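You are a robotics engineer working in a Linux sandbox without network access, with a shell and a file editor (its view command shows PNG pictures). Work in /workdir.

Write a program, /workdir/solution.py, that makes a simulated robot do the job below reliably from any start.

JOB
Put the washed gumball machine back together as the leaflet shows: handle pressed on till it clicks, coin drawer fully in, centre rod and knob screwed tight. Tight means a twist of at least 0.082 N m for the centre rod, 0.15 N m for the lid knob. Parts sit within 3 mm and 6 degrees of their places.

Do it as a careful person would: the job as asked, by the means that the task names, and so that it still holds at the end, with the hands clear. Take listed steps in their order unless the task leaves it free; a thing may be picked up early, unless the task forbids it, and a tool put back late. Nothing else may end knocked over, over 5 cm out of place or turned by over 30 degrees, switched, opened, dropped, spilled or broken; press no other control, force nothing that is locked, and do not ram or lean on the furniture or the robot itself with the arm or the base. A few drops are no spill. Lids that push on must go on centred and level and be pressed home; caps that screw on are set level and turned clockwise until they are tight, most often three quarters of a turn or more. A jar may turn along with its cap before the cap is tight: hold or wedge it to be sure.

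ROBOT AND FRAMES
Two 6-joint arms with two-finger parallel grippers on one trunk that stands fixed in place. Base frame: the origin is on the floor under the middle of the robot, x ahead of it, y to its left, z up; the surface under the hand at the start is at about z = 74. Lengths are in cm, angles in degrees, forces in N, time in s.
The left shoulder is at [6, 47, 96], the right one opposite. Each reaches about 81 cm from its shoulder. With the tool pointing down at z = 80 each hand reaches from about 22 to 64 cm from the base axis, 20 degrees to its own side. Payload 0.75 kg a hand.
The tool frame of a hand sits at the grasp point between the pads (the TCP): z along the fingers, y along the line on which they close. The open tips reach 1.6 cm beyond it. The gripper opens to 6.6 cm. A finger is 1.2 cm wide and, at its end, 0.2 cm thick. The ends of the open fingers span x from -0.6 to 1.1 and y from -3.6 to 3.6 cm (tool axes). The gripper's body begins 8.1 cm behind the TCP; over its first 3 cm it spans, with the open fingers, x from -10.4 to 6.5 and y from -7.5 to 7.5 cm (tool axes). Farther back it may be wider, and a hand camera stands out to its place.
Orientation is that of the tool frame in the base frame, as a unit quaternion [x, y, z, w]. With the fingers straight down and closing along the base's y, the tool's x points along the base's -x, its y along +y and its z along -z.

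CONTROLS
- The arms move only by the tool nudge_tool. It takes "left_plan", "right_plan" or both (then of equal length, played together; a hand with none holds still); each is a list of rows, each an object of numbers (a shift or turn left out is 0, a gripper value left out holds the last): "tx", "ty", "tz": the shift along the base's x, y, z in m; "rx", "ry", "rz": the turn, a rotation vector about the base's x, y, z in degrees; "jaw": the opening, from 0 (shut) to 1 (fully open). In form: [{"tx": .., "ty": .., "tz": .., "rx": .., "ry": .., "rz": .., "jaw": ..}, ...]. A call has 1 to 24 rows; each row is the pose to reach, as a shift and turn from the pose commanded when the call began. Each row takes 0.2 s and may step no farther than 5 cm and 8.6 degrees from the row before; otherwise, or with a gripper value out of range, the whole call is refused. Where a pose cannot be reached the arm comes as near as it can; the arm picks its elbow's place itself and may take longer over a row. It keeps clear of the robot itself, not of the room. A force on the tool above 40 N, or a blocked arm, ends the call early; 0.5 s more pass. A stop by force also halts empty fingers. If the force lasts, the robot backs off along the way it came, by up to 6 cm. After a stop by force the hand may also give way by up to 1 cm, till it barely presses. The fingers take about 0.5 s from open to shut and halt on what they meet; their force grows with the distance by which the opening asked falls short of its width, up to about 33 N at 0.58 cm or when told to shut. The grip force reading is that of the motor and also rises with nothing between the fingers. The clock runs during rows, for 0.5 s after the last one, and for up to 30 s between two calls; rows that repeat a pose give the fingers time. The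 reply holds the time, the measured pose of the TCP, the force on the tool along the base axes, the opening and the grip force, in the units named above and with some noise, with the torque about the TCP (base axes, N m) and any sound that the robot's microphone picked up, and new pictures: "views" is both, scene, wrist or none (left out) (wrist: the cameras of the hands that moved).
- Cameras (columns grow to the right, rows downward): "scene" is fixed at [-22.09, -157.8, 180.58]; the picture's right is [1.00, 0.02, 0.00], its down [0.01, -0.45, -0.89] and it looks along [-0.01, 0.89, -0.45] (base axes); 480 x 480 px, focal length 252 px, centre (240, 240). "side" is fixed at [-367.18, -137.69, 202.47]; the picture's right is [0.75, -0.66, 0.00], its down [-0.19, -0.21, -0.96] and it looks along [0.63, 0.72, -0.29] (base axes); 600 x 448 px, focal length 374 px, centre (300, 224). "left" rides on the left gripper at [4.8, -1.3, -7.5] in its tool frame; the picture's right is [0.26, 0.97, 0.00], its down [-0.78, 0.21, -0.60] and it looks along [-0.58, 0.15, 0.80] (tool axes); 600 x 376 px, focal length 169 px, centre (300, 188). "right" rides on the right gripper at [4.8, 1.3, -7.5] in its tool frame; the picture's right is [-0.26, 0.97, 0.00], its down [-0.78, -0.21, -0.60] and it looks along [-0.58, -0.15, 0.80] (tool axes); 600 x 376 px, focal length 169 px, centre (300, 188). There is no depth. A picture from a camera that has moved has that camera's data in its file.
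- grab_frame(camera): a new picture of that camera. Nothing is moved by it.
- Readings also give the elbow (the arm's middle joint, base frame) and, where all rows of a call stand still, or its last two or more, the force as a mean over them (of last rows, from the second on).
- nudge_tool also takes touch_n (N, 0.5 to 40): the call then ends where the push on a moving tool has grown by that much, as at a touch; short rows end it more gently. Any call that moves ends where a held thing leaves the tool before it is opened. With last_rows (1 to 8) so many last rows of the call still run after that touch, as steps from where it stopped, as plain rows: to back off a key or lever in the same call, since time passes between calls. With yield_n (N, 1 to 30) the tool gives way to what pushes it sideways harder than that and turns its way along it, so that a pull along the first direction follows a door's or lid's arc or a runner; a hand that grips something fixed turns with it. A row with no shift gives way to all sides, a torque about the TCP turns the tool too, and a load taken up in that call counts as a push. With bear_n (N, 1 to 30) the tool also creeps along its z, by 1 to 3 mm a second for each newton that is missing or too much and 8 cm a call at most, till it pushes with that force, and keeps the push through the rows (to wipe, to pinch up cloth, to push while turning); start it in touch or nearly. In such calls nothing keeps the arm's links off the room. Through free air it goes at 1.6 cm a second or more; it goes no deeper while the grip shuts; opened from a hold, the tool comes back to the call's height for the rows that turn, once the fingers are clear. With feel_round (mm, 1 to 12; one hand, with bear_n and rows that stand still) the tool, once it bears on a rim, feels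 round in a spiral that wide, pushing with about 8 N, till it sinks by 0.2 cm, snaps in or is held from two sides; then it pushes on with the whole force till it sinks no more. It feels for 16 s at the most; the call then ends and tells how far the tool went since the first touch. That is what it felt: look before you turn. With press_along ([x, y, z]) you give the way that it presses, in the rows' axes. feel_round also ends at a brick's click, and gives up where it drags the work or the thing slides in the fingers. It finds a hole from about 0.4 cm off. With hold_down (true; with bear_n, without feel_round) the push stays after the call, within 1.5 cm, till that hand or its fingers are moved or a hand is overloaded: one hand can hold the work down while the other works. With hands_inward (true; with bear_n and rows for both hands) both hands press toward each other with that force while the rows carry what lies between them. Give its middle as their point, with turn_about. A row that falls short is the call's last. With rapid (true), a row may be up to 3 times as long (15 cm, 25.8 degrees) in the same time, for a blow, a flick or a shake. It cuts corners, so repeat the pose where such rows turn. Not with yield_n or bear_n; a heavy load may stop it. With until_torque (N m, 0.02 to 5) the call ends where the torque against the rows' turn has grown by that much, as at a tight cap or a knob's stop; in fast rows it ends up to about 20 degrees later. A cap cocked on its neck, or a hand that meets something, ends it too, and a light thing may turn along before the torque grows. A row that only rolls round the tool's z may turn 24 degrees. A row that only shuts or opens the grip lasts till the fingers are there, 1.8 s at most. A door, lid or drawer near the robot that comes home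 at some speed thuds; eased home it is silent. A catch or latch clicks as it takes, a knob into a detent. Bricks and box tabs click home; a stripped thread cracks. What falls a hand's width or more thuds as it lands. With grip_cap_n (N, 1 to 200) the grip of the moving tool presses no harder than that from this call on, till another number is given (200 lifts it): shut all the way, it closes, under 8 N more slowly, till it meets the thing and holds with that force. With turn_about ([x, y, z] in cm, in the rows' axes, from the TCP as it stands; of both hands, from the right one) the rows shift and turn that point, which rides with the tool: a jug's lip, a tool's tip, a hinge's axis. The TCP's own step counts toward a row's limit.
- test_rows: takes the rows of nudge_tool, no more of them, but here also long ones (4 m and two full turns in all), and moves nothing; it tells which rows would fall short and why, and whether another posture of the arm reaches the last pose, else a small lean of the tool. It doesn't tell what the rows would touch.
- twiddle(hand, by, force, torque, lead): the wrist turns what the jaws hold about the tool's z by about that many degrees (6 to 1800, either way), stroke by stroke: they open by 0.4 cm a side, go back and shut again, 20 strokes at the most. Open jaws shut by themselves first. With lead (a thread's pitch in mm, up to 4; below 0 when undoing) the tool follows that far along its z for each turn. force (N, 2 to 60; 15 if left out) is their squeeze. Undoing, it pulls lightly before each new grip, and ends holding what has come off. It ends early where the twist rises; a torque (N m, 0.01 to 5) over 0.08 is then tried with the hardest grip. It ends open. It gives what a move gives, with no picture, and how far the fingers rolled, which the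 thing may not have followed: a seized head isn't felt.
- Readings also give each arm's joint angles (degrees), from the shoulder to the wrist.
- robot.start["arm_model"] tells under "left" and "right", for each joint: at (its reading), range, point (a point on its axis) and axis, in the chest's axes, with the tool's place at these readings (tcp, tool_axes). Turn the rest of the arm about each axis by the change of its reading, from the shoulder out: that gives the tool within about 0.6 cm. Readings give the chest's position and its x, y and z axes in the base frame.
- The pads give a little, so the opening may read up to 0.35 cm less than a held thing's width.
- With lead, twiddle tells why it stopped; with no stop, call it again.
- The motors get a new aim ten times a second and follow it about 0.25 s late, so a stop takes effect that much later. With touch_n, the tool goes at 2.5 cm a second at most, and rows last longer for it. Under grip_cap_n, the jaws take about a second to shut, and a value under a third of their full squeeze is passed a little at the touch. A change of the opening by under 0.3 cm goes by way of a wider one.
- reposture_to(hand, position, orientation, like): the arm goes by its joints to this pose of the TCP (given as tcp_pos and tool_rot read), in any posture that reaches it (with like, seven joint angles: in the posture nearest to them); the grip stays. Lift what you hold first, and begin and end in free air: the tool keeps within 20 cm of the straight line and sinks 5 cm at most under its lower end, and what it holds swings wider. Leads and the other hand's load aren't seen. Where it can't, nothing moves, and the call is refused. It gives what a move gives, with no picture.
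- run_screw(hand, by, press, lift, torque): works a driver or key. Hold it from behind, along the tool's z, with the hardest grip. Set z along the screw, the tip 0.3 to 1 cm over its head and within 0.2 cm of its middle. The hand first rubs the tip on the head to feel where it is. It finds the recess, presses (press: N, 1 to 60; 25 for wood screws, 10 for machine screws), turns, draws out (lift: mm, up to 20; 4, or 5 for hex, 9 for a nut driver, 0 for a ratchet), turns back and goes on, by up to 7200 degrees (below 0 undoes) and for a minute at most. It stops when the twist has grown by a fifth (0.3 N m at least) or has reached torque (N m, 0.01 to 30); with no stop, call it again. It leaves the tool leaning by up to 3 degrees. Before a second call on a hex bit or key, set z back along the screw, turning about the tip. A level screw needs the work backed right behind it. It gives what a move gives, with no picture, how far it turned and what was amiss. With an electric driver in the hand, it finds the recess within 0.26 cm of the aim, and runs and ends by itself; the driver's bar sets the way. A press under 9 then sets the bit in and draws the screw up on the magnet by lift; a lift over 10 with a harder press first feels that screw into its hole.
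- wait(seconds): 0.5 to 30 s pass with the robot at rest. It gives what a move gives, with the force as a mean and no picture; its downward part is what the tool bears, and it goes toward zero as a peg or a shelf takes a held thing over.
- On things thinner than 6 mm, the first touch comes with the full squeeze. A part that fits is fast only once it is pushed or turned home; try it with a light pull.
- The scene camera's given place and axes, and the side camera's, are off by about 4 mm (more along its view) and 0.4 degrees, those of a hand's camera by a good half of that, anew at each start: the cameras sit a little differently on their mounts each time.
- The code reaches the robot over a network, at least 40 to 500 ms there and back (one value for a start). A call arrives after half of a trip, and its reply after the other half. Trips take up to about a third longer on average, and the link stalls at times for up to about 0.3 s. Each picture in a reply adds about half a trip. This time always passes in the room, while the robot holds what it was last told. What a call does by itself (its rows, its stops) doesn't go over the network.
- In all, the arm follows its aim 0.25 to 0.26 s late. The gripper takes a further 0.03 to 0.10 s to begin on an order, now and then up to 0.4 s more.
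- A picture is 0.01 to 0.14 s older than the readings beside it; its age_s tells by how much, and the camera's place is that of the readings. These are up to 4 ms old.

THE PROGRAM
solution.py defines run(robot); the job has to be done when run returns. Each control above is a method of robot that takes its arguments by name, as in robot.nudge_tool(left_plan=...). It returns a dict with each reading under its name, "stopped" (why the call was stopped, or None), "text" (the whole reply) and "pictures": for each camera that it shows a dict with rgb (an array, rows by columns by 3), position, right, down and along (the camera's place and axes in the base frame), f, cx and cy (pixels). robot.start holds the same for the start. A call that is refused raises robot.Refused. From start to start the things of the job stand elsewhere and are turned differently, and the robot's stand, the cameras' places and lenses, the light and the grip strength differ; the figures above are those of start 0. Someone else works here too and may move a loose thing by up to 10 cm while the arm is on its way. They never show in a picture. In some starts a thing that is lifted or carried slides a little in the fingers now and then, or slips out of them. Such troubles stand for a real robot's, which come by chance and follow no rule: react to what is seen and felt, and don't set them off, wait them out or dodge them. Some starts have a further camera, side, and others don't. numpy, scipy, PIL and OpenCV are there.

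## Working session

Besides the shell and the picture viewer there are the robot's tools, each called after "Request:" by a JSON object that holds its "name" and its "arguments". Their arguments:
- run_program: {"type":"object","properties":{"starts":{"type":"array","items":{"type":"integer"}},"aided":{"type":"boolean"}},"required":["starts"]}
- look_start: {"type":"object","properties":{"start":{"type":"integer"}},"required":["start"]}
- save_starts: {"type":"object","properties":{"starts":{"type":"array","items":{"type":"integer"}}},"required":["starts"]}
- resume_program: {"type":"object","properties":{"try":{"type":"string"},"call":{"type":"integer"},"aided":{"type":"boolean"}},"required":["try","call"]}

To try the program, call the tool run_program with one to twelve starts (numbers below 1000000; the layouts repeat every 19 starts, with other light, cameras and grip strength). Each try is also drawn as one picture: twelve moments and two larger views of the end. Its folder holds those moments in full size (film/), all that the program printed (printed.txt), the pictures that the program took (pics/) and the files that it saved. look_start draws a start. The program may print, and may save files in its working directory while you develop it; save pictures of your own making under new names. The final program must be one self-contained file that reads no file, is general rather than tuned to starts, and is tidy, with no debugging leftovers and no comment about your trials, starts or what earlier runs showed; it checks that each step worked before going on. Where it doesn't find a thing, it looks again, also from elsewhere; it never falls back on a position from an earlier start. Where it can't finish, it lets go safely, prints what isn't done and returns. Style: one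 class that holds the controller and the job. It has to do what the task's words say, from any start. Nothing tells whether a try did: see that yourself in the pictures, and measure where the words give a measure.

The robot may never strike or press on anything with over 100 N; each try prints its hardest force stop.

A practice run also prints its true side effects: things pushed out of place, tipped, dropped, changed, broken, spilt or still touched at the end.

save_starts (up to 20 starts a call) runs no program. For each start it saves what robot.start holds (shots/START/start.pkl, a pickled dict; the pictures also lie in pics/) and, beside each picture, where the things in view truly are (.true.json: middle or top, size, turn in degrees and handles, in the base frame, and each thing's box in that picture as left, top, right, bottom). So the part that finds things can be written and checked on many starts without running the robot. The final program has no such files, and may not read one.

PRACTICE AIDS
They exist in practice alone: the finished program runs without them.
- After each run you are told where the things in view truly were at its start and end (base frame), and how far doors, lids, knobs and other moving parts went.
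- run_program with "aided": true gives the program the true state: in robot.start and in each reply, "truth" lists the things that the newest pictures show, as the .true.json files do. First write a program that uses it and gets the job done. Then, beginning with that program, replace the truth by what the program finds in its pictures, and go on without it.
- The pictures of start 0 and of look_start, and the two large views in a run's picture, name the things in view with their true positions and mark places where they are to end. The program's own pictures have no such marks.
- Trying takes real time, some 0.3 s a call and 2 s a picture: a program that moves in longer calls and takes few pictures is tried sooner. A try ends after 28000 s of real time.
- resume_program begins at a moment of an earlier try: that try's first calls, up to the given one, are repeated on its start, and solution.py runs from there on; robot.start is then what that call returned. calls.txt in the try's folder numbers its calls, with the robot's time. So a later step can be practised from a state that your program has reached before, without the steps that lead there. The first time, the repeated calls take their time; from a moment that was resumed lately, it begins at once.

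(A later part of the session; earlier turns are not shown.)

```bash
cd /workdir && ls -la . src dev && wc -l src/* && cat src/a_head.py src/b_shapes.py
```

```text
.:
total 92
drwxr-xr-x  8 agent agent  4096 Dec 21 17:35 .
drwxr-xr-x 22 root  root   4096 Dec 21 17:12 ..
drwxr-xr-x  2 agent agent  4096 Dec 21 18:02 dev
drwxr-xr-x  2 agent agent  4096 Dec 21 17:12 pics
drwxr-xr-x 16 agent agent  4096 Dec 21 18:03 runs
drwxr-xr-x 21 agent agent  4096 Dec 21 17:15 shots
-rw-r--r--  1 agent agent 57351 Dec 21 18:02 solution.py
drwxr-xr-x  2 agent agent  4096 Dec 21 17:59 src
drwxr-xr-x  3 agent agent  4096 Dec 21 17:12 start0

dev:
total 96
drwxr-xr-x 2 agent agent 4096 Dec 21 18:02 .
drwxr-xr-x 8 agent agent 4096 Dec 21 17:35 ..
-rw-r--r-- 1 agent agent 1838 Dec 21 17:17 base0.py
-rw-r--r-- 1 agent agent 4517 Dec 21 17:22 base1.py
-rw-r--r-- 1 agent agent 3792 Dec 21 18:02 devbase.py
-rw-r--r-- 1 agent agent 1845 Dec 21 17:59 fake.py
-rw-r--r-- 1 agent agent 1530 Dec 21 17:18 kin.py
-rw-r--r-- 1 agent agent  541 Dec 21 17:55 lib.py
-rw-r--r-- 1 agent agent 1179 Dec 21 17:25 logs.py
-rw-r--r-- 1 agent agent 3165 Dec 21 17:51 m_body.py
-rw-r--r-- 1 agent agent 1547 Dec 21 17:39 m_finger.py
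-rw-r--r-- 1 agent agent 1386 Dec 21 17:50 m_finger2.py
-rw-r--r-- 1 agent agent 1738 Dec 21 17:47 m_globe.py
-rw-r--r-- 1 agent agent 1818 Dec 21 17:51 m_more.py
-rw-r--r-- 1 agent agent 3835 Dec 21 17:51 m_parts.py
-rw-r--r-- 1 agent agent 6833 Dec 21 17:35 measure.py
-rwxr-xr-x 1 agent agent  145 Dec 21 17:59 mk.sh
-rw-r--r-- 1 agent agent 1605 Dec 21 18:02 pics.py
-rw-r--r-- 1 agent agent  861 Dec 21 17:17 show.py
-rw-r--r-- 1 agent agent  556 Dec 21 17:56 truth.py
-rw-r--r-- 1 agent agent 1242 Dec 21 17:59 x1.py
-rw-r--r-- 1 agent agent 1276 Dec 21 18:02 x2.py

src:
total 68
drwxr-xr-x 2 agent agent  4096 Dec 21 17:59 .
drwxr-xr-x 8 agent agent  4096 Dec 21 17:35 ..
-rw-r--r-- 1 agent agent  3274 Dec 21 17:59 a_head.py
-rw-r--r-- 1 agent agent  7150 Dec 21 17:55 b_shapes.py
-rw-r--r-- 1 agent agent  7079 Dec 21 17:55 c_parts.py
-rw-r--r-- 1 agent agent  6044 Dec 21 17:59 d_arm.py
-rw-r--r-- 1 agent agent  7984 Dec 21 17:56 e_vision.py
-rw-r--r-- 1 agent agent 20752 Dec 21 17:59 g_core.py
  109 src/a_head.py
  144 src/b_shapes.py
  132 src/c_parts.py
  125 src/d_arm.py
  140 src/e_vision.py
  373 src/g_core.py
 1023 total
"""Puts the gumball machine together, guided by part models that are fitted to the hand cameras' pictures.

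Lengths are in cm and angles in degrees. A pose is a 4 x 4 matrix; most functions also take stacks of them.
"""
from itertools import product
from types import SimpleNamespace

import cv2
import numpy as np
from scipy.sparse.csgraph import dijkstra
from scipy.spatial.transform import Rotation

X, Y, Z = np.eye(3)
TABLE = 74.0


# ---------------------------------------------------------------- poses

def norm(v):
    return np.linalg.norm(v, axis=-1)


def dot(a, b):
    return (a * b).sum(-1)


def unit(v):
    return v / np.maximum(norm(v), 1e-9)[..., None]


def wrap(angle, period=360):
    return (angle + period / 2) % period - period / 2


def angle_between(a, b):
    return np.degrees(np.arccos(np.clip(dot(unit(a), unit(b)), -1, 1)))


def turn(vector):
    """Rotation matrix of a rotation vector."""
    vector = np.asarray(vector, float)
    return Rotation.from_rotvec(vector.reshape(-1, 3), degrees=True).as_matrix().reshape(vector.shape + (3,))


def rotvec(p):
    return Rotation.from_matrix(p[..., :3, :3].reshape(-1, 3, 3)).as_rotvec(degrees=True).reshape(p.shape[:-2] + (3,))


def pose(position=(0, 0, 0), rotation=np.eye(3)):
    out = np.zeros(np.broadcast_shapes(np.shape(position)[:-1], rotation.shape[:-2]) + (4, 4))
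    out[..., :3, :3], out[..., :3, 3], out[..., 3, 3] = rotation, position, 1
    return out


def shift(x=0, y=0, z=0):
    return pose(np.stack(np.broadcast_arrays(x, y, z), -1))


def spin(axis, angle):
    """Turn about X, Y or Z."""
    a, k = np.radians(angle), int(axis.argmax())
    i, j = (k + 1) % 3, (k + 2) % 3
    out = np.zeros(np.shape(a) + (4, 4))
    out[..., k, k] = out[..., 3, 3] = 1
    out[..., i, i] = out[..., j, j] = np.cos(a)
    out[..., j, i], out[..., i, j] = np.sin(a), -np.sin(a)
    return out


def inverse(p):
    back = np.swapaxes(p[..., :3, :3], -1, -2)
    return pose(-(back @ p[..., :3, 3:])[..., 0], back)


def carry(p, points):
    """Points (or one point) of a frame, as they lie when the frame has pose p."""
    points = np.asarray(points, float)
    return points @ np.swapaxes(p[..., :3, :3], -1, -2) + (p[..., :3, 3] if points.ndim == 1 or p.ndim == 2 else p[..., None, :3, 3])


def moved(p, step):
    """The pose after a step (three shifts, three turns) in its own axes."""
    return p @ pose(step[..., :3], turn(step[..., 3:]))


def step_between(a, b):
    d = inverse(a) @ b
    return np.concatenate([d[..., :3, 3], rotvec(d)], -1)


def spread(*sigmas):
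    """Covariance of a step; two values stand for all shifts and all turns."""
    return np.diag(np.repeat(sigmas, 6 // len(sigmas)) ** 2.0)


def seen_from(p, covariance):
    """Covariance of a frame's step, as the step of the frame that has pose p in it."""
    back, lever = p[:3, :3].T, np.cross(p[:3, 3], np.eye(3))
    m = np.block([[back, np.radians(back @ lever)], [np.zeros((3, 3)), back]])
    return m @ covariance @ m.T


def heading(p):
    return np.degrees(np.arctan2(p[..., 1, 0] - p[..., 0, 1], p[..., 0, 0] + p[..., 1, 1]))


def grid(*axes):
    """All combinations of the values, as one flat array for each axis."""
    return [a.ravel() for a in np.meshgrid(*axes, indexing='ij')]

# ---------------------------------------------------------------- shapes
# A shape is a pair: triangles that hide what lies behind them, and edge segments that show in a picture.
# A segment is a row of: start, end, the two face normals beside it, and its rounding.
# A rounding below zero marks the outline of a turned surface, whose place depends on the view;
# such a row holds the surface's normal, its axis and the radii at both ends.

NO_FACES, NO_EDGES = np.zeros((0, 3, 3)), np.zeros((0, 15))
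SOFT = 0.12  # an edge this round shows only where it borders the shape


def segment(a, b, n1=(0, 0, 0), n2=None, rounding=0.0, radii=(0, 0)):
    return np.r_[a, b, n1, n1 if n2 is None else n2, rounding, radii]


def join(*shapes):
    return (np.concatenate([s[0] for s in shapes]).reshape(-1, 3, 3), np.concatenate([s[1] for s in shapes]))


def placed(p, shape):
    s = shape[1].copy()
    s[:, 0:3], s[:, 3:6] = carry(p, s[:, 0:3]), carry(p, s[:, 3:6])
    s[:, 6:9], s[:, 9:12] = s[:, 6:9] @ p[:3, :3].T, s[:, 9:12] @ p[:3, :3].T
    return carry(p, shape[0]), s


def plain(shape):
    """The shape without its edges."""
    return shape[0], NO_EDGES


def wire(shape):
    """The shape's edges alone."""
    return NO_FACES, shape[1]


def lines(points, normal=(0, 0, 0), closed=False):
    points = list(points) + list(points[:1] if closed else [])
    return NO_FACES, np.array([segment(a, b, normal) for a, b in zip(points, points[1:])])


def arc(radius, z, start=0, end=360, centre=(0, 0), pieces=24):
    a = np.radians(np.linspace(start, end, pieces + 1))
    r = radius / np.cos((a[1] - a[0]) / 2)
    return np.c_[centre[0] + r * np.cos(a), centre[1] + r * np.sin(a), np.full(len(a), z)]


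def prism(corners, z0, z1, side=0.0, top=0.0, foot=0.0):
    """Upright prism over a convex, anticlockwise outline; side, top and foot round its edges."""
    low, high = (np.c_[np.array(corners, float), np.full(len(corners), z)] for z in (z0, z1))
    ahead = unit(np.roll(low, -1, 0) - low)
    out = np.cross(ahead, Z)
    faces, edges = [], []
    for i in range(len(low)):
        j = (i + 1) % len(low)
        faces += [(low[i], low[j], high[j]), (low[i], high[j], high[i])]
        if 0 < i < len(low) - 1:
            faces += [(high[0], high[i], high[j]), (low[0], low[j], low[i])]
        inset = side * (out[i] + out[i - 1]) / (1 + out[i] @ out[i - 1])
        edges.append(segment(low[i] - inset + Z * foot, high[i] - inset - Z * top, out[i], out[i - 1], side))
        for ring, up, r in ((high, Z, top), (low, -Z, foot)):
            inset = r * (out[i] + up)
            edges.append(segment(ring[i] - inset + side * ahead[i], ring[j] - inset - side * ahead[i], out[i], up, r))
    return np.array(faces), np.array(edges)


def box(x0, x1, y0, y1, z0, z1, **rounding):
    return prism([(x0, y0), (x1, y0), (x1, y1), (x0, y1)], z0, z1, **rounding)


def lathe(profile, sides=20, crease=25):
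    """Turned shape about z. The profile (radius, height) runs up the outside and down the inside."""
    profile = np.array(profile, float)
    along = unit(np.diff(profile, axis=0))
    normals = np.c_[along[:, 1], -along[:, 0]]
    a = np.linspace(0, 2 * np.pi, sides + 1)
    rings = [np.c_[r * np.cos(a), r * np.sin(a), np.full(sides + 1, z)] for r, z in profile]
    faces, edges = [], []
    for k, n in enumerate(normals):
        p, q = rings[k], rings[k + 1]
        faces += [np.stack([p[:-1], p[1:], q[1:]], 1), np.stack([p[:-1], q[1:], q[:-1]], 1)]
        if n[0] > 0.3:
            edges += [segment(p[0], q[0], (n[0], 0, n[1]), Z, r, profile[k:k + 2, 0]) for r in (-1, -2)]
    for k, (r, z) in enumerate(profile):
        before, after = normals[max(k - 1, 0)], normals[min(k, len(normals) - 1)]
        soft = SOFT * (0 < k < len(normals) and before @ after > np.cos(np.radians(crease)))
        inset = soft * unit(before + after)
        ring = arc(r - inset[0], z - inset[1], pieces=12 if r < 0.95 else 20 if r < 2.5 else 40)
        for p, q in zip(ring, ring[1:]) if r > 0 else ():
            out = unit((p + q) * (1, 1, 0))
            edges.append(segment(p, q, out * before[0] + Z * before[1], out * after[0] + Z * after[1], soft))
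    return np.concatenate(faces), np.array(edges)


def sampled(shape, spacing):
    """Model of a shape: its triangles and points along its edges."""
    faces, s = shape
    length = norm(s[:, 3:6] - s[:, 0:3])
    count = np.maximum(1, np.round(length / spacing)).astype(int) if np.isscalar(spacing) else spacing
    part = np.concatenate([(np.arange(n) + 0.5) / n for n in count])[:, None]
    s = np.repeat(s, count, 0)
    faces = faces[norm(np.cross(faces[:, 1] - faces[:, 0], faces[:, 2] - faces[:, 0])) > 1e-6]
    return dict(faces=faces, point=s[:, 0:3] + part * (s[:, 3:6] - s[:, 0:3]), along=unit(s[:, 3:6] - s[:, 0:3]),
                n1=s[:, 6:9], n2=s[:, 9:12], rounding=s[:, 12], count=count, spacing=np.repeat(length / count, count),
                radius=s[:, 13] + part[:, 0] * (s[:, 14] - s[:, 13]))


def outline(model, eye):
    """Edge points as seen from eye: place, direction, whether they face it and whether they border the shape."""
    p, t, n1, n2, r = (model[k] for k in ('point', 'along', 'n1', 'n2', 'rounding'))
    sight = eye - p
    front1, front2 = ((n * sight).sum(1) + 1e-9 > np.maximum(r, 0) for n in (n1, n2))
    border, facing = front1 != front2, front1 | front2
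    graze = unit(np.cross(t, sight))
    graze *= np.sign((graze * (n1 + n2)).sum(1))[:, None]
    out = np.where(border[:, None], graze, unit(n1 + n2))
    p, t = p + np.maximum(r, 0)[:, None] * out, t.copy()
    facing &= border | (r < SOFT)
    turned = r < 0
    if turned.any():
        axis, radial, radius = n2[turned], unit(n1[turned] - n2[turned] * dot(n1, n2)[turned, None]), model['radius'][turned]
        centre = p[turned] - radial * radius[:, None]
        rise, slope = dot(eye - centre, axis), dot(n1, n2)[turned]
        toward = eye - centre - axis * rise[:, None]
        cosine = (radius - rise * slope / np.sqrt(1 - slope ** 2)) / np.maximum(norm(toward), 1e-6)
        a = ((2 * r[turned] + 3) * np.arccos(np.clip(cosine, -1, 1)))[:, None]
        side = unit(toward) * np.cos(a) + np.cross(axis, unit(toward)) * np.sin(a)
        p[turned] = centre + side * radius[:, None]
        t[turned] = side * dot(t[turned], radial)[:, None] + axis * dot(t[turned], axis)[:, None]
        out[turned] = side * np.sqrt(1 - slope ** 2)[:, None] + axis * slope[:, None]
        facing[turned] = border[turned] = np.abs(cosine) < 0.99
    return p, t, out, facing, border


def hidden(points, faces, slack):
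    """Which points lie behind a triangle; both are in the camera's frame."""
    a, b, c = faces[:, 0], faces[:, 1], faces[:, 2]
    volume = (a * np.cross(b, c)).sum(1)
    a, b, c, volume = (v[volume < 0] for v in (a, b, c, volume))
    rays = unit(points).astype(np.float32)
    u, v, w = (rays @ np.cross(p, q).T.astype(np.float32) for p, q in ((a, b), (b, c), (c, a)))
    limit = (norm(points) - slack).astype(np.float32)[:, None]
    return ((u <= 0) & (v <= 0) & (w <= 0) & ((u + v + w) * limit < volume.astype(np.float32))).any(1)
```

```bash
cd /workdir && cat src/c_parts.py src/d_arm.py
```

```text
# ---------------------------------------------------------------- the parts
# Each part's frame lies under its middle as it stands on the table. The body's front is its -y side.

def rectangle(x0, x1, y0, y1, z=0.0, normal=(0, 0, 0)):
    return lines([(x0, y0, z), (x1, y0, z), (x1, y1, z), (x0, y1, z)], normal, closed=True)


def mirrored(x0, x1, *rest, **rounding):
    return join(box(x0, x1, *rest, **rounding), box(-x1, -x0, *rest, **rounding))


def body_shape():
    half, bore, floor, notch = 5.5, 4.8, 6.2, 0.95
    start = np.degrees(np.arcsin(notch / bore))
    rim = arc(bore, 9, start, 180 - start, pieces=12)
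    inner = rim[:, :2]
    outer = inner * half / np.abs(inner).max(1)[:, None]
    outer[[0, 3, 9, 12]] = (half, notch), (half, half), (-half, half), (-half, notch)
    cut = [(x, y, z) for x in (inner[0, 0], half) for y, z in ((-notch, 9), (-notch, 8.2), (notch, 8.2), (notch, 9))]
    wall = join(*[plain(prism([inner[i], outer[i], outer[i + 1], inner[i + 1]], floor, 9)) for i in range(12)],
                plain(box(bore, half, -notch, notch, floor, 8.2)), lines(rim), lines(cut[:4]), lines(cut[4:]),
                lines([cut[3], cut[7], (half, 5.1, 9)]), lines([cut[0], cut[4], (half, -5.1, 9)]),
                lines([(-5.1, half, 9), (5.1, half, 9)]))
    sides = box(-half, half, -half, half, 0, 9, side=0.44)[1][np.arange(12) % 3 != 1]
    front, flank = spin(X, 90), spin(Z, 90) @ spin(X, 90)
    return join(plain(box(-half, half, -half, half, 0, floor)), wall, placed(spin(Z, 180), wall), (NO_FACES, sides),
                lines(arc(bore - 0.02, floor)), lines(arc(1.12, floor + 0.02, centre=(0, -3), pieces=16)),
                lathe([(0.71, floor), (0.71, 8.2), (0.31, 8.2), (0.31, 8.19)], 10),
                placed(flank, join(rectangle(-4.02, 4.02, 3.84, 6.43, half, Z), rectangle(-2.1, 2.1, 0.6, 2.9, half, Z))),
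                placed(front, rectangle(-1.3, 1.3, 1.18, 3.38, half, Z)),
                mirrored(2.6, 3.11, -6, -half, 0, 8.5), mirrored(2.1, 3.11, -6.3, -6, 0, 8.5),
                box(-2.6, 2.6, -6.3, -half, 0, 0.5))


def drawer_shape():
    return join(box(-4.05, 1.68, -1.98, 1.98, 0, 2.19, side=0.25), box(1.68, 1.94, -2.4, 2.4, 0, 2.7),
                box(1.94, 4.05, -0.56, 0.56, 0.75, 2.17, side=0.1, top=0.1, foot=0.1))


def chute_shape():
    frame = join(mirrored(1.28, 2.5, 1.12, 1.5, 0, 3.4), box(-2.5, 2.5, 1.12, 1.5, 0, 0.73),
                 box(-2.5, 2.5, 1.12, 1.5, 2.88, 3.4), box(-1.27, 1.27, -1.5, 1.12, 0.17, 0.4))
    window = join(*[placed(spin(X, 90), rectangle(-1.28, 1.28, 0.73, 2.88, -y)) for y in (1.12, 1.5)])
    return join(plain(frame), wire(box(-2.5, 2.5, 1.12, 1.5, 0, 3.4)), window,
                mirrored(1.27, 1.55, -1.5, 1.12, 0.17, 2.16), box(-1.27, 1.27, -1.5, -1.2, 0.17, 1.38))


def plate_shape():
    shaft = join(lathe([(0.9, 0.39), (0.9, 0.7), (0, 0.7)]), box(-0.3, 0.3, -0.3, 0.3, 0.7, 1.6, top=0.08))
    return join(box(-2.5, 2.5, -2.39, 2.39, 0, 0.39), box(-1.5, 1.5, 1, 2.33, 0.39, 1.68, side=0.06, top=0.06),
                rectangle(-1.42, 1.42, 1.08, 2.3, 1.69), placed(shift(0, -0.91), shaft))


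def handle_shape():
    return join(box(-1.9, 1.9, -0.54, 0.54, 1.12, 2.39, side=0.25, top=0.25, foot=0.25),
                box(-0.7, 0.7, -0.7, 0.7, 0, 1.06))


def wheel_shape():
    holes = [placed(spin(Z, a), lines(arc(1.1, 1, centre=(3, 0), pieces=14))) for a in (0, 120, 240)]
    return join(lathe([(4.6, 0), (4.6, 1), (1.39, 1), (1.39, 1.98), (0.83, 1.98), (0.83, 0)]), *holes)


def baffle_shape():
    half = join(box(4.55, 5.4, -0.85, 0.85, 0, 0.29), rectangle(-1.39, 1.39, 1.62, 3.89, 0.29))
    return join(lathe([(4.6, 0), (4.6, 0.29), (1.13, 0.29), (1.13, 1.5), (0.5, 1.5), (0.5, 0)]),
                half, placed(spin(Z, 180), half))


def rod_shape():
    return join(lathe([(0.3, 0), (0.3, 2.1)], 8), prism(carry(spin(Z, np.arange(30, 360, 60)), X * 0.7)[:, :2], 2.1, 11.45),
                lathe([(0.3, 11.45), (0.3, 13.9), (0, 14)], 8))


def rest_shape():
    return join(box(-3, 3, -3, 3, 0, 0.5), lathe([(1.59, 0.5), (1.59, 3), (0, 3)]))


def ring_shape():
    return lathe([(4.7, 0), (4.7, 0.6), (5.5, 0.6), (5.5, 1.6), (5, 1.6), (5, 0.9), (4.2, 0.9), (4.2, 0)], 32)


def globe_shape():
    belly = lathe([(4.8, 0), (4.8, 1.1), (5.7, 2.3), (6.22, 3.5), (6.4, 4.7), (6.15, 5.9), (5.35, 7.3), (4.1, 9), (4.1, 10)],
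                  crease=90)[1]
    return join((NO_FACES, belly[belly[:, 12] != 0]), lines(arc(4.8, 0, pieces=32)), lines(arc(4.1, 10, pieces=32)))


def lid_shape():
    return lathe([(4.55, 0), (4.55, 0.89), (1.32, 1.23), (1.32, 2.31), (0.39, 2.31), (0.39, 1)])


def knob_shape():
    return lathe([(1.28, 0), (1.28, 1.38), (0.85, 1.7), (0, 1.8)])


def solid(x, y, z, rounded=False):
    """Upright block, or cylinder, between the given bounds; the hands keep clear of these."""
    low, high = np.transpose([(-v, v) if np.isscalar(v) else v for v in (x, y, z)]).astype(float)
    return SimpleNamespace(middle=(low + high) / 2, half=(high - low) / 2, radius=rounded * (high[0] - low[0]) / 2)


def disc(radius, z0, z1):
    return solid(radius, radius, (z0, z1), rounded=True)


def part(title, shape, spacing, solids, seat=None, period=360):
    """Seat is the part's pose in the finished machine, period the turn after which it looks the same (0: round)."""
    return SimpleNamespace(title=title, shape=shape, spacing=spacing, model=sampled(shape, spacing), solids=solids,
                           seat=seat, period=period)


PARTS = dict(
    body=part('body', body_shape(), 0.4, [solid(5.5, 5.5, (0, 9)), solid(3.1, (-6.3, -5.5), (0, 8.5))], np.eye(4)),
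    drawer=part('coin drawer', drawer_shape(), 0.2, [solid((-4.05, 1.94), 2.4, (0, 2.7)), solid((1.94, 4.05), 0.6, (0, 2.2))],
                shift(3.82, 0, 0.62)),
    chute=part('chute', chute_shape(), 0.2, [solid(2.5, (1.1, 1.5), (0, 3.4)), solid(1.55, 1.5, (0, 2.2))],
               shift(0, -7.06, 0.5)),
    plate=part('coin plate', plate_shape(), 0.2, [solid(2.5, 2.4, (0, 0.4)), solid(1.5, (-1.3, 2.4), (0, 1.7))],
               shift(0, -5.555, 6.29) @ spin(X, 90)),
    handle=part('handle', handle_shape(), 0.12, [solid(1.9, 0.7, (0, 2.4))], shift(0, -6.255, 5.38) @ spin(X, 90), 180),
    wheel=part('dispensing wheel', wheel_shape(), 0.35, [disc(4.6, 0, 1), disc(1.4, 0, 2)], shift(z=6.2), 120),
    baffle=part('baffle plate', baffle_shape(), 0.35, [disc(4.6, 0, 0.3), solid(5.4, 0.85, (0, 0.3)), disc(1.15, 0, 1.5)],
                shift(z=8.2), 180),
    rod=part('centre rod', rod_shape(), 0.25, [disc(0.7, 0, 14)], shift(z=7.6), 60),
    ring=part('globe ring', ring_shape(), 0.4, [disc(5.5, 0, 1.6)], shift(z=8.4), 0),
    globe=part('globe', globe_shape(), 0.4, [disc(4.8, 0, 1), disc(6.4, 1, 8), disc(4.4, 8, 10)], shift(z=9.3), 0),
    lid=part('lid', lid_shape(), 0.35, [disc(4.55, 0, 1.2), disc(1.32, 0, 2.3)], shift(z=18.7), 0),
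    knob=part('lid knob', knob_shape(), 0.15, [disc(1.3, 0, 1.8)], shift(z=21), 0),
    rest=part('rod rest', rest_shape(), 0.3, [solid(3, 3, (0, 0.5)), disc(1.6, 0, 3)], period=90))


# ---------------------------------------------------------------- the arms

SIDES = {'right': 1, 'left': -1}
UPPER_ARM, FOREARM, HAND, BEND = 30.585, 30.0, 19.97, 11.23
LOWEST, HIGHEST = np.array([-175, -104, 2, -175, -105, -175.]), np.array([175, 70, 178, 175, 126, 175.])
PLAY = np.array([0.14, 0.8, 0.42, 0.12, 0.3, 0.12])  # how far a joint's aim must lead before friction lets it go
OPEN = 6.6
PINCH = np.array([0.35, 0, 1.0])  # where the fingertips hold a thing, in the tool's frame
DOWN = spin(Y, 180)


def shoulder(side):
    return np.array([6, -47 * SIDES[side], 96.])


def links(side, q):
    """Poses of the upper arm, forearm, wrist and tool."""
    s, q = SIDES[side], np.moveaxis(q, -1, 0)
    upper = pose(shoulder(side)) @ spin(Z, s * q[0]) @ spin(Y, q[1] + BEND)
    fore = upper @ shift(z=UPPER_ARM) @ spin(Y, q[2] - BEND)
    wrist = fore @ shift(z=FOREARM) @ spin(Z, s * q[3]) @ spin(Y, q[4])
    return upper, fore, wrist, wrist @ shift(z=HAND) @ spin(Z, s * q[5])


def tool_at(side, q):
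    return links(side, q)[3]


def postures(side, tool):
    """The two sets of joint angles that reach a tool pose (wrist bent either way); NaN where out of reach."""
    s, w = SIDES[side], carry(tool, -HAND * Z) - shoulder(side)
    d = np.where(norm(w) < UPPER_ARM + FOREARM, np.maximum(norm(w), 2), np.nan)
    swing, drop = np.degrees(np.arctan2(w[..., 1], w[..., 0])), angle_between(w, Z)
    up, down = (np.degrees(np.arccos((a * a + d * d - b * b) / (2 * a * d)))
                for a, b in ((UPPER_ARM, FOREARM), (FOREARM, UPPER_ARM)))
    m = inverse(spin(Z, swing) @ spin(Y, drop + down)) @ tool
    return np.stack([np.stack([s * swing, drop - up - BEND, up + down + BEND,
                               s * np.degrees(np.arctan2(f * m[..., 1, 2], f * m[..., 0, 2])),
                               f * np.degrees(np.arccos(np.clip(m[..., 2, 2], -1, 1))),
                               s * np.degrees(np.arctan2(f * m[..., 2, 1], -f * m[..., 2, 0]))], -1) for f in (1, -1)])


def posture_near(side, tool, q):
    both = postures(side, tool)
    both = q + wrap(both - q)
    first = np.abs(both[0] - q).sum(-1) < np.abs(both[1] - q).sum(-1)
    return np.where(first[..., None], both[0], both[1])


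def leeway(q):
    """How far the joints are from their limits, a stretched elbow and a straight wrist; negative if out of reach."""
    room = np.minimum(np.minimum(q - LOWEST, HIGHEST - q).min(-1), np.minimum(q[..., 2] - 22, np.abs(q[..., 4]) - 10))
    return np.nan_to_num(room, nan=-99)


def gravity_loads(side, q):
    """Rough torque of the arm's own weight on each joint (N m)."""
    upper, fore, wrist, _ = links(side, q)
    masses = [(0.8, carry(upper, 20 * Z)), (0.8, carry(fore, 15 * Z)), (0.9, carry(wrist, 8 * Z))]
    loads = np.zeros(np.shape(q))
    for joint, frame, axis, first in ((1, upper, 1, 0), (2, fore, 1, 1), (3, fore, 2, 2), (4, wrist, 1, 2)):
        lever = sum(mass * (middle - frame[..., :3, 3]) for mass, middle in masses[first:])
        loads[..., joint] = 0.0981 * dot(np.cross(lever, -Z), frame[..., :3, axis])
    return loads * [1, 1, 1, SIDES[side], 1, 1]


def true_angles(side, errors, q):
    """Joint angles corrected for the offsets of their readings and for their sag."""
    return q + errors[..., :6] + errors[..., 6:12] * gravity_loads(side, q)


def read_angles(side, state):
    """The joint readings, refined with the more finely given places of tool and elbow."""
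    given = np.delete(state[side + '_joint angles'], 2).astype(float)
    tool = pose(state[side + '_tcp_pos'], Rotation.from_quat(state[side + '_tool_rot']).as_matrix())
    q = given + np.r_[np.zeros((1, 6)), np.eye(6)] * 0.01
    _, fore, _, tools = links(side, q)
    misfit = np.c_[step_between(tool, tools) / np.repeat([0.01, 0.05], 3),
                   (fore[:, :3, 3] - state[side + '_elbow']) / 0.03, (q - given) / 0.04]
    return given - 0.01 * np.linalg.lstsq((misfit[1:] - misfit[0]).T, misfit[0], rcond=None)[0]


def hand_balls(side, gap):
    """Balls (x, y, z, radius) that cover the hand; the first six are the fingers' ends."""
    finger = [(0.37, 0.2, 1.1, 0.45), (0.3, 0.4, 0, 0.75), (0.15, 0.8, -1.8, 1.25), (0, 1.3, -4, 1.9), (0.6, 1.6, -6.2, 2.4)]
    balls = [(x, s * (gap / 2 + y), z, r) for x, y, z, r in finger for s in (1, -1)]
    balls += [(0, y, -9.9, 2.2) for y in (-5.8, -3, 0, 3, 5.8)] + [(4.7, 1.3 * SIDES[side], -8.8, 1.9)]
    balls += [(x, y, -12, 2.9) for x in (-4, -7.8) for y in (-1.7, 1.7)]
    return np.array(balls + [(0, 0, -13.5, 4), (0, 0, -19, 4.2)])


def arm_balls(side, q, hand):
    """Middles and radii of the balls that cover hand and arm."""
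    upper, fore, _, tool = links(side, q)
    middles = [carry(tool, hand[:, :3]), carry(fore, np.outer([0, 7, 14, 20, 25], Z)), carry(upper, np.outer([10, 20], Z))]
    return np.concatenate(middles, -2), np.r_[hand[:, 3], 5.5, 4.5, 4, 4, 4, 5.5, 5.5]


def distance_to(block, points):
    d = np.abs(points - block.middle) - block.half + (block.radius, block.radius, 0)
    flat = norm(np.maximum(d[..., :2], 0)) + np.minimum(d[..., :2].max(-1), 0) - block.radius
    return np.hypot(np.maximum(flat, 0), np.maximum(d[..., 2], 0)) + np.minimum(np.maximum(flat, d[..., 2]), 0)


def balls_of(blocks, size=1.2):
    """Balls that cover some blocks."""
    balls = []
    for b in blocks:
        r = min(b.half.min() + 0.15, size)
        room = np.maximum(b.half - r + 0.1, 0)
        points = np.transpose(grid(*[np.linspace(-v, v, int(np.ceil(v / 1.6)) + 1) for v in room]))
        if b.radius:
            points[:, :2] *= np.minimum(1, room[0] / np.maximum(norm(points[:, :2]), 1e-6))[:, None]
        outermost = (np.abs(points) > room - 0.01)[:, room > 0.5].any(1) | (norm(points[:, :2]) > room[0] - 0.01)
        balls.append(np.c_[points[outermost] + b.middle, np.full(outermost.sum(), r)])
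    return np.concatenate(balls)


def balls_are_fine(balls):
    return np.r_[balls[:, 3] < 1.3, np.zeros(7, bool)]


TOP_HEAVY = ('body', 'globe', 'rod', 'ring', 'wheel', 'baffle', 'lid')
```

```bash
cd /workdir && cat src/e_vision.py
```

```text
# ---------------------------------------------------------------- pictures

def finger_shape(gap):
    """Edges of the fingers, by which a camera finds how it sits on its hand."""
    def at(s, x, z, out=0.0):
        return x, s * (gap / 2 + 0.005 + 0.097 * (1.56 - z) + out), z
    return join(*[shape for s in (1, -1) for shape in (
        lines([at(s, -2.072, -4), at(s, -0.086, 1.56), at(s, 0.829, 1.56)], -s * Y),
        lines([at(s, 0.829, 1.56, 0.407), at(s, 1.591, -2, 1.446)], X),
        lines([at(s, -1.074, -4), at(s, 0.286, -0.197)], -s * Y),
        lines([at(s, 1.034, -4), at(s, 0.697, -2.289)], -s * Y))])


FINGER_HULLS = (
    [(-0.09, 0, 1.56), (0.83, 0, 1.56), (0.83, 0.42, 1.56), (-2.1, 0.55, -4), (1.93, 0.55, -4), (1.6, 1.82, -2), (1.6, 2.3, -4)],
    [(x, y, z) for x, z in ((1.7, -3.5), (2.45, -4.2), (2.9, -5), (3.05, -5.7), (2.9, -6.4), (-1, -4)) for y in (0.6, 2.25)],
    [(x, y, z) for x, z in ((-2.1, -3.9), (2.6, -6.3), (1.5, -8), (-2.6, -7.5)) for y in (0.5, 2.3)])


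def pixels(view, points):
    return points[..., :2] / np.maximum(points[..., 2:], 0.2) * view.focal + view.centre


def rays(view, uv):
    return np.concatenate([(uv - view.centre) / view.focal, np.ones(np.shape(uv)[:-1] + (1,))], -1)


def finger_mask(view, mount, gap):
    mask = np.zeros(view.image.shape[:2], np.uint8)
    for s, hull in product((1, -1), FINGER_HULLS):
        uv = pixels(view, carry(inverse(mount), (np.array(hull) + Y * gap / 2) * (1, s, 1)))
        cv2.fillConvexPoly(mask, cv2.convexHull(np.round(uv).astype(np.int32)), 1)
    mask[-28:] = 1
    mask = cv2.dilate(mask, cv2.getStructuringElement(cv2.MORPH_ELLIPSE, (7, 7)))
    return cv2.copyMakeBorder(mask[2:-2, 2:-2], 2, 2, 2, 2, cv2.BORDER_CONSTANT, value=1)


def look_up(image, uv, kind=cv2.INTER_LINEAR):
    """The image's values at any array of pixel places."""
    flat = uv.reshape(-1, uv.shape[-2], 2).astype(np.float32)
    out = cv2.remap(image, flat, None, kind, borderMode=cv2.BORDER_REPLICATE)
    return out.reshape(uv.shape[:-1] + image.shape[2:])


def edges_in(view, model, seen, blockers=NO_FACES):
    """The model's edge points that show when it has pose seen in the camera's frame."""
    p, t, out, facing, border = outline(model, inverse(seen)[:3, 3])
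    points = carry(seen, p)
    uv = pixels(view, points)
    show = np.flatnonzero(facing & (points[:, 2] > 1) & (look_up(view.mask, uv, cv2.INTER_NEAREST) == 0))
    faces = np.concatenate([carry(seen, model['faces']), blockers])
    show = show[~hidden(points[show], faces, 0.06 + 2.2 * np.maximum(model['rounding'][show], 0))]
    p, points, uv = p[show], points[show], uv[show]
    along = (pixels(view, points + 0.01 * t[show] @ seen[:3, :3].T) - uv) / 0.01
    normal = unit(along)[:, ::-1] * (-1, 1)
    pull = (np.c_[normal, -dot(normal, points[:, :2]) / points[:, 2]] * view.focal / points[:, 2:]) @ seen[:3, :3]
    sign = np.where(dot(pull, out[show]) < 0, -1, 1)[:, None]
    return SimpleNamespace(uv=uv, normal=normal * sign, slope=np.c_[pull, np.radians(np.cross(p, pull))] * sign,
                           border=border[show], weight=np.minimum(norm(along) * model['spacing'][show] / 4, 1),
                           share=len(show) / max(facing.sum(), 1))


def contrast_across(view, edges, offsets, width):
    """How fast the colour changes along each edge point's normal."""
    line = edges.uv[:, None] + offsets[:, None] * edges.normal[:, None]
    along = edges.normal[:, None, ::-1] * (-1, 1)
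    colours = np.mean([look_up(view.image, line + k * along, cv2.INTER_CUBIC) for k in np.linspace(-width, width, 4)], 0)
    change = norm(np.gradient(colours, offsets, axis=1)) / 1.73
    return change * (look_up(view.mask, line, cv2.INTER_NEAREST) == 0)


def nearest_edges(view, edges, reach):
    """For each edge point, how far along its normal the picture has an edge, and how clear that is."""
    offsets = np.arange(-reach - 3, reach + 3.01, 0.5)
    change = contrast_across(view, edges, offsets, 1.5)
    peak = (change >= cv2.dilate(change, np.ones((1, 3)))) & (change > 0.45 * cv2.dilate(change, np.ones((1, 9))))
    peak &= np.abs(offsets) <= reach + 0.5
    best = (peak * change / (change + 6) * np.exp(-0.5 * (offsets / (0.6 * reach)) ** 2)).argmax(1).clip(1, len(offsets) - 2)
    a, b, c = (change[np.arange(len(best)), best + k] for k in (-1, 0, 1))
    found = peak[np.arange(len(best)), best] & (a > 0) & (c > 0)
    return offsets[best] + found * 0.25 * (a - c) / np.minimum(a - 2 * b + c, -1e-6), found * b ** 2 / (b ** 2 + 9)


def rough_fit(view, model, seen, doubt, blockers):
    """Searches the whole range of doubt (a covariance) for the poses whose edges lie best on the picture's."""
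    edges = edges_in(view, model, seen, blockers)
    if len(edges.uv) < 12:
        return [seen]
    values, vectors = np.linalg.eigh(doubt)
    root = vectors * np.sqrt(np.maximum(values, 0))
    keep = np.linspace(0, len(edges.uv) - 1, min(len(edges.uv), 220)).astype(int)
    slope, weight = (edges.slope @ root)[keep], edges.weight[keep] / edges.weight[keep].sum()
    scatter = np.percentile(norm(slope), 80)
    if scatter < 1:
        return [seen]
    reach = int(np.clip(3.5 * scatter, 6, 70))
    change = contrast_across(view, edges, np.arange(-reach, reach + 1.), 2.5)[keep]
    change = change ** 2 / (change ** 2 + 36)
    change -= 0.7 * cv2.blur(change, (13, 1))
    random = np.random.default_rng(0)
    tries = random.normal(size=(5000, 6)) * 1.2
    for blur in [b for b in (6, 4, 2.7, 1.8) if b < scatter / 2.5] + [1.2, 0.8, 0.6]:
        soft = cv2.GaussianBlur(cv2.dilate(change, np.ones((1, 2 * int(blur) + 1))), (0, 0), sigmaX=blur, sigmaY=0.01)
        soft[:, [0, -1]] = 0
        at = np.clip(np.rint(tries @ slope.T).astype(int) + reach, 0, 2 * reach)
        best = tries[np.argsort(0.004 * dot(tries, tries) - soft[np.arange(len(keep)), at] @ weight)[:80]]
        nearby = np.linalg.cholesky(np.linalg.inv((slope.T * weight) @ slope / (0.45 * blur) ** 2 + 8 * np.eye(6)))
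        tries = np.r_[best, np.repeat(best, 25, 0) + random.normal(size=(2000, 6)) @ nearby.T]
    rivals = [b for b in best if np.sqrt(((slope @ (b - best[0])) ** 2) @ weight) > 2]
    return [moved(seen, root @ b) for b in [best[0]] + rivals[:1]]


def fine_fit(view, model, seen, expected, doubt, blockers):
    """Pulls the pose onto the nearest edges. Gives the pose, what the picture tells of it, and the share that fits."""
    prior = np.linalg.inv(doubt + spread(0.002, 0.01))
    for reach in (5, 3.5, 2.5, 2, 1.5, 1.5):
        edges = edges_in(view, model, seen, blockers)
        if edges.weight.sum() < 6:
            return SimpleNamespace(seen=seen, knowledge=np.zeros((6, 6)), score=0, share=0, worth=-1)
        miss, clear = nearest_edges(view, edges, reach)
        weight = edges.weight * clear / (1 + (miss / (0.35 * reach)) ** 2)
        weight *= 1 / 0.35 ** 2 / np.sqrt(1 + edges.weight.sum() / 20)
        knowledge = (edges.slope.T * weight) @ edges.slope
        seen = moved(seen, np.linalg.solve(knowledge + prior, edges.slope.T @ (weight * miss) + prior @ step_between(seen, expected)))
    score = (clear * np.exp(-0.5 * (miss / 0.7) ** 2)) @ edges.weight / edges.weight.sum()
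    away = step_between(expected, seen)
    return SimpleNamespace(seen=seen, knowledge=knowledge, score=score, share=edges.share,
                           worth=score - 0.004 * away @ prior @ away)


def fit(view, model, expected, doubt, blockers=NO_FACES):
    """The model's pose in the camera's frame, given where it is expected and the doubt of that."""
    starts = rough_fit(view, model, expected, doubt, blockers)
    if np.abs(step_between(expected, starts[0]) / np.repeat([0.3, 2], 3)).max() > 1:
        starts += rough_fit(view, model, starts[0], doubt * 0.1, blockers)[:1]
    if starts[0] is not expected:
        starts.append(expected)
    return max((fine_fit(view, model, s, expected, doubt, blockers) for s in starts), key=lambda f: f.worth)
```

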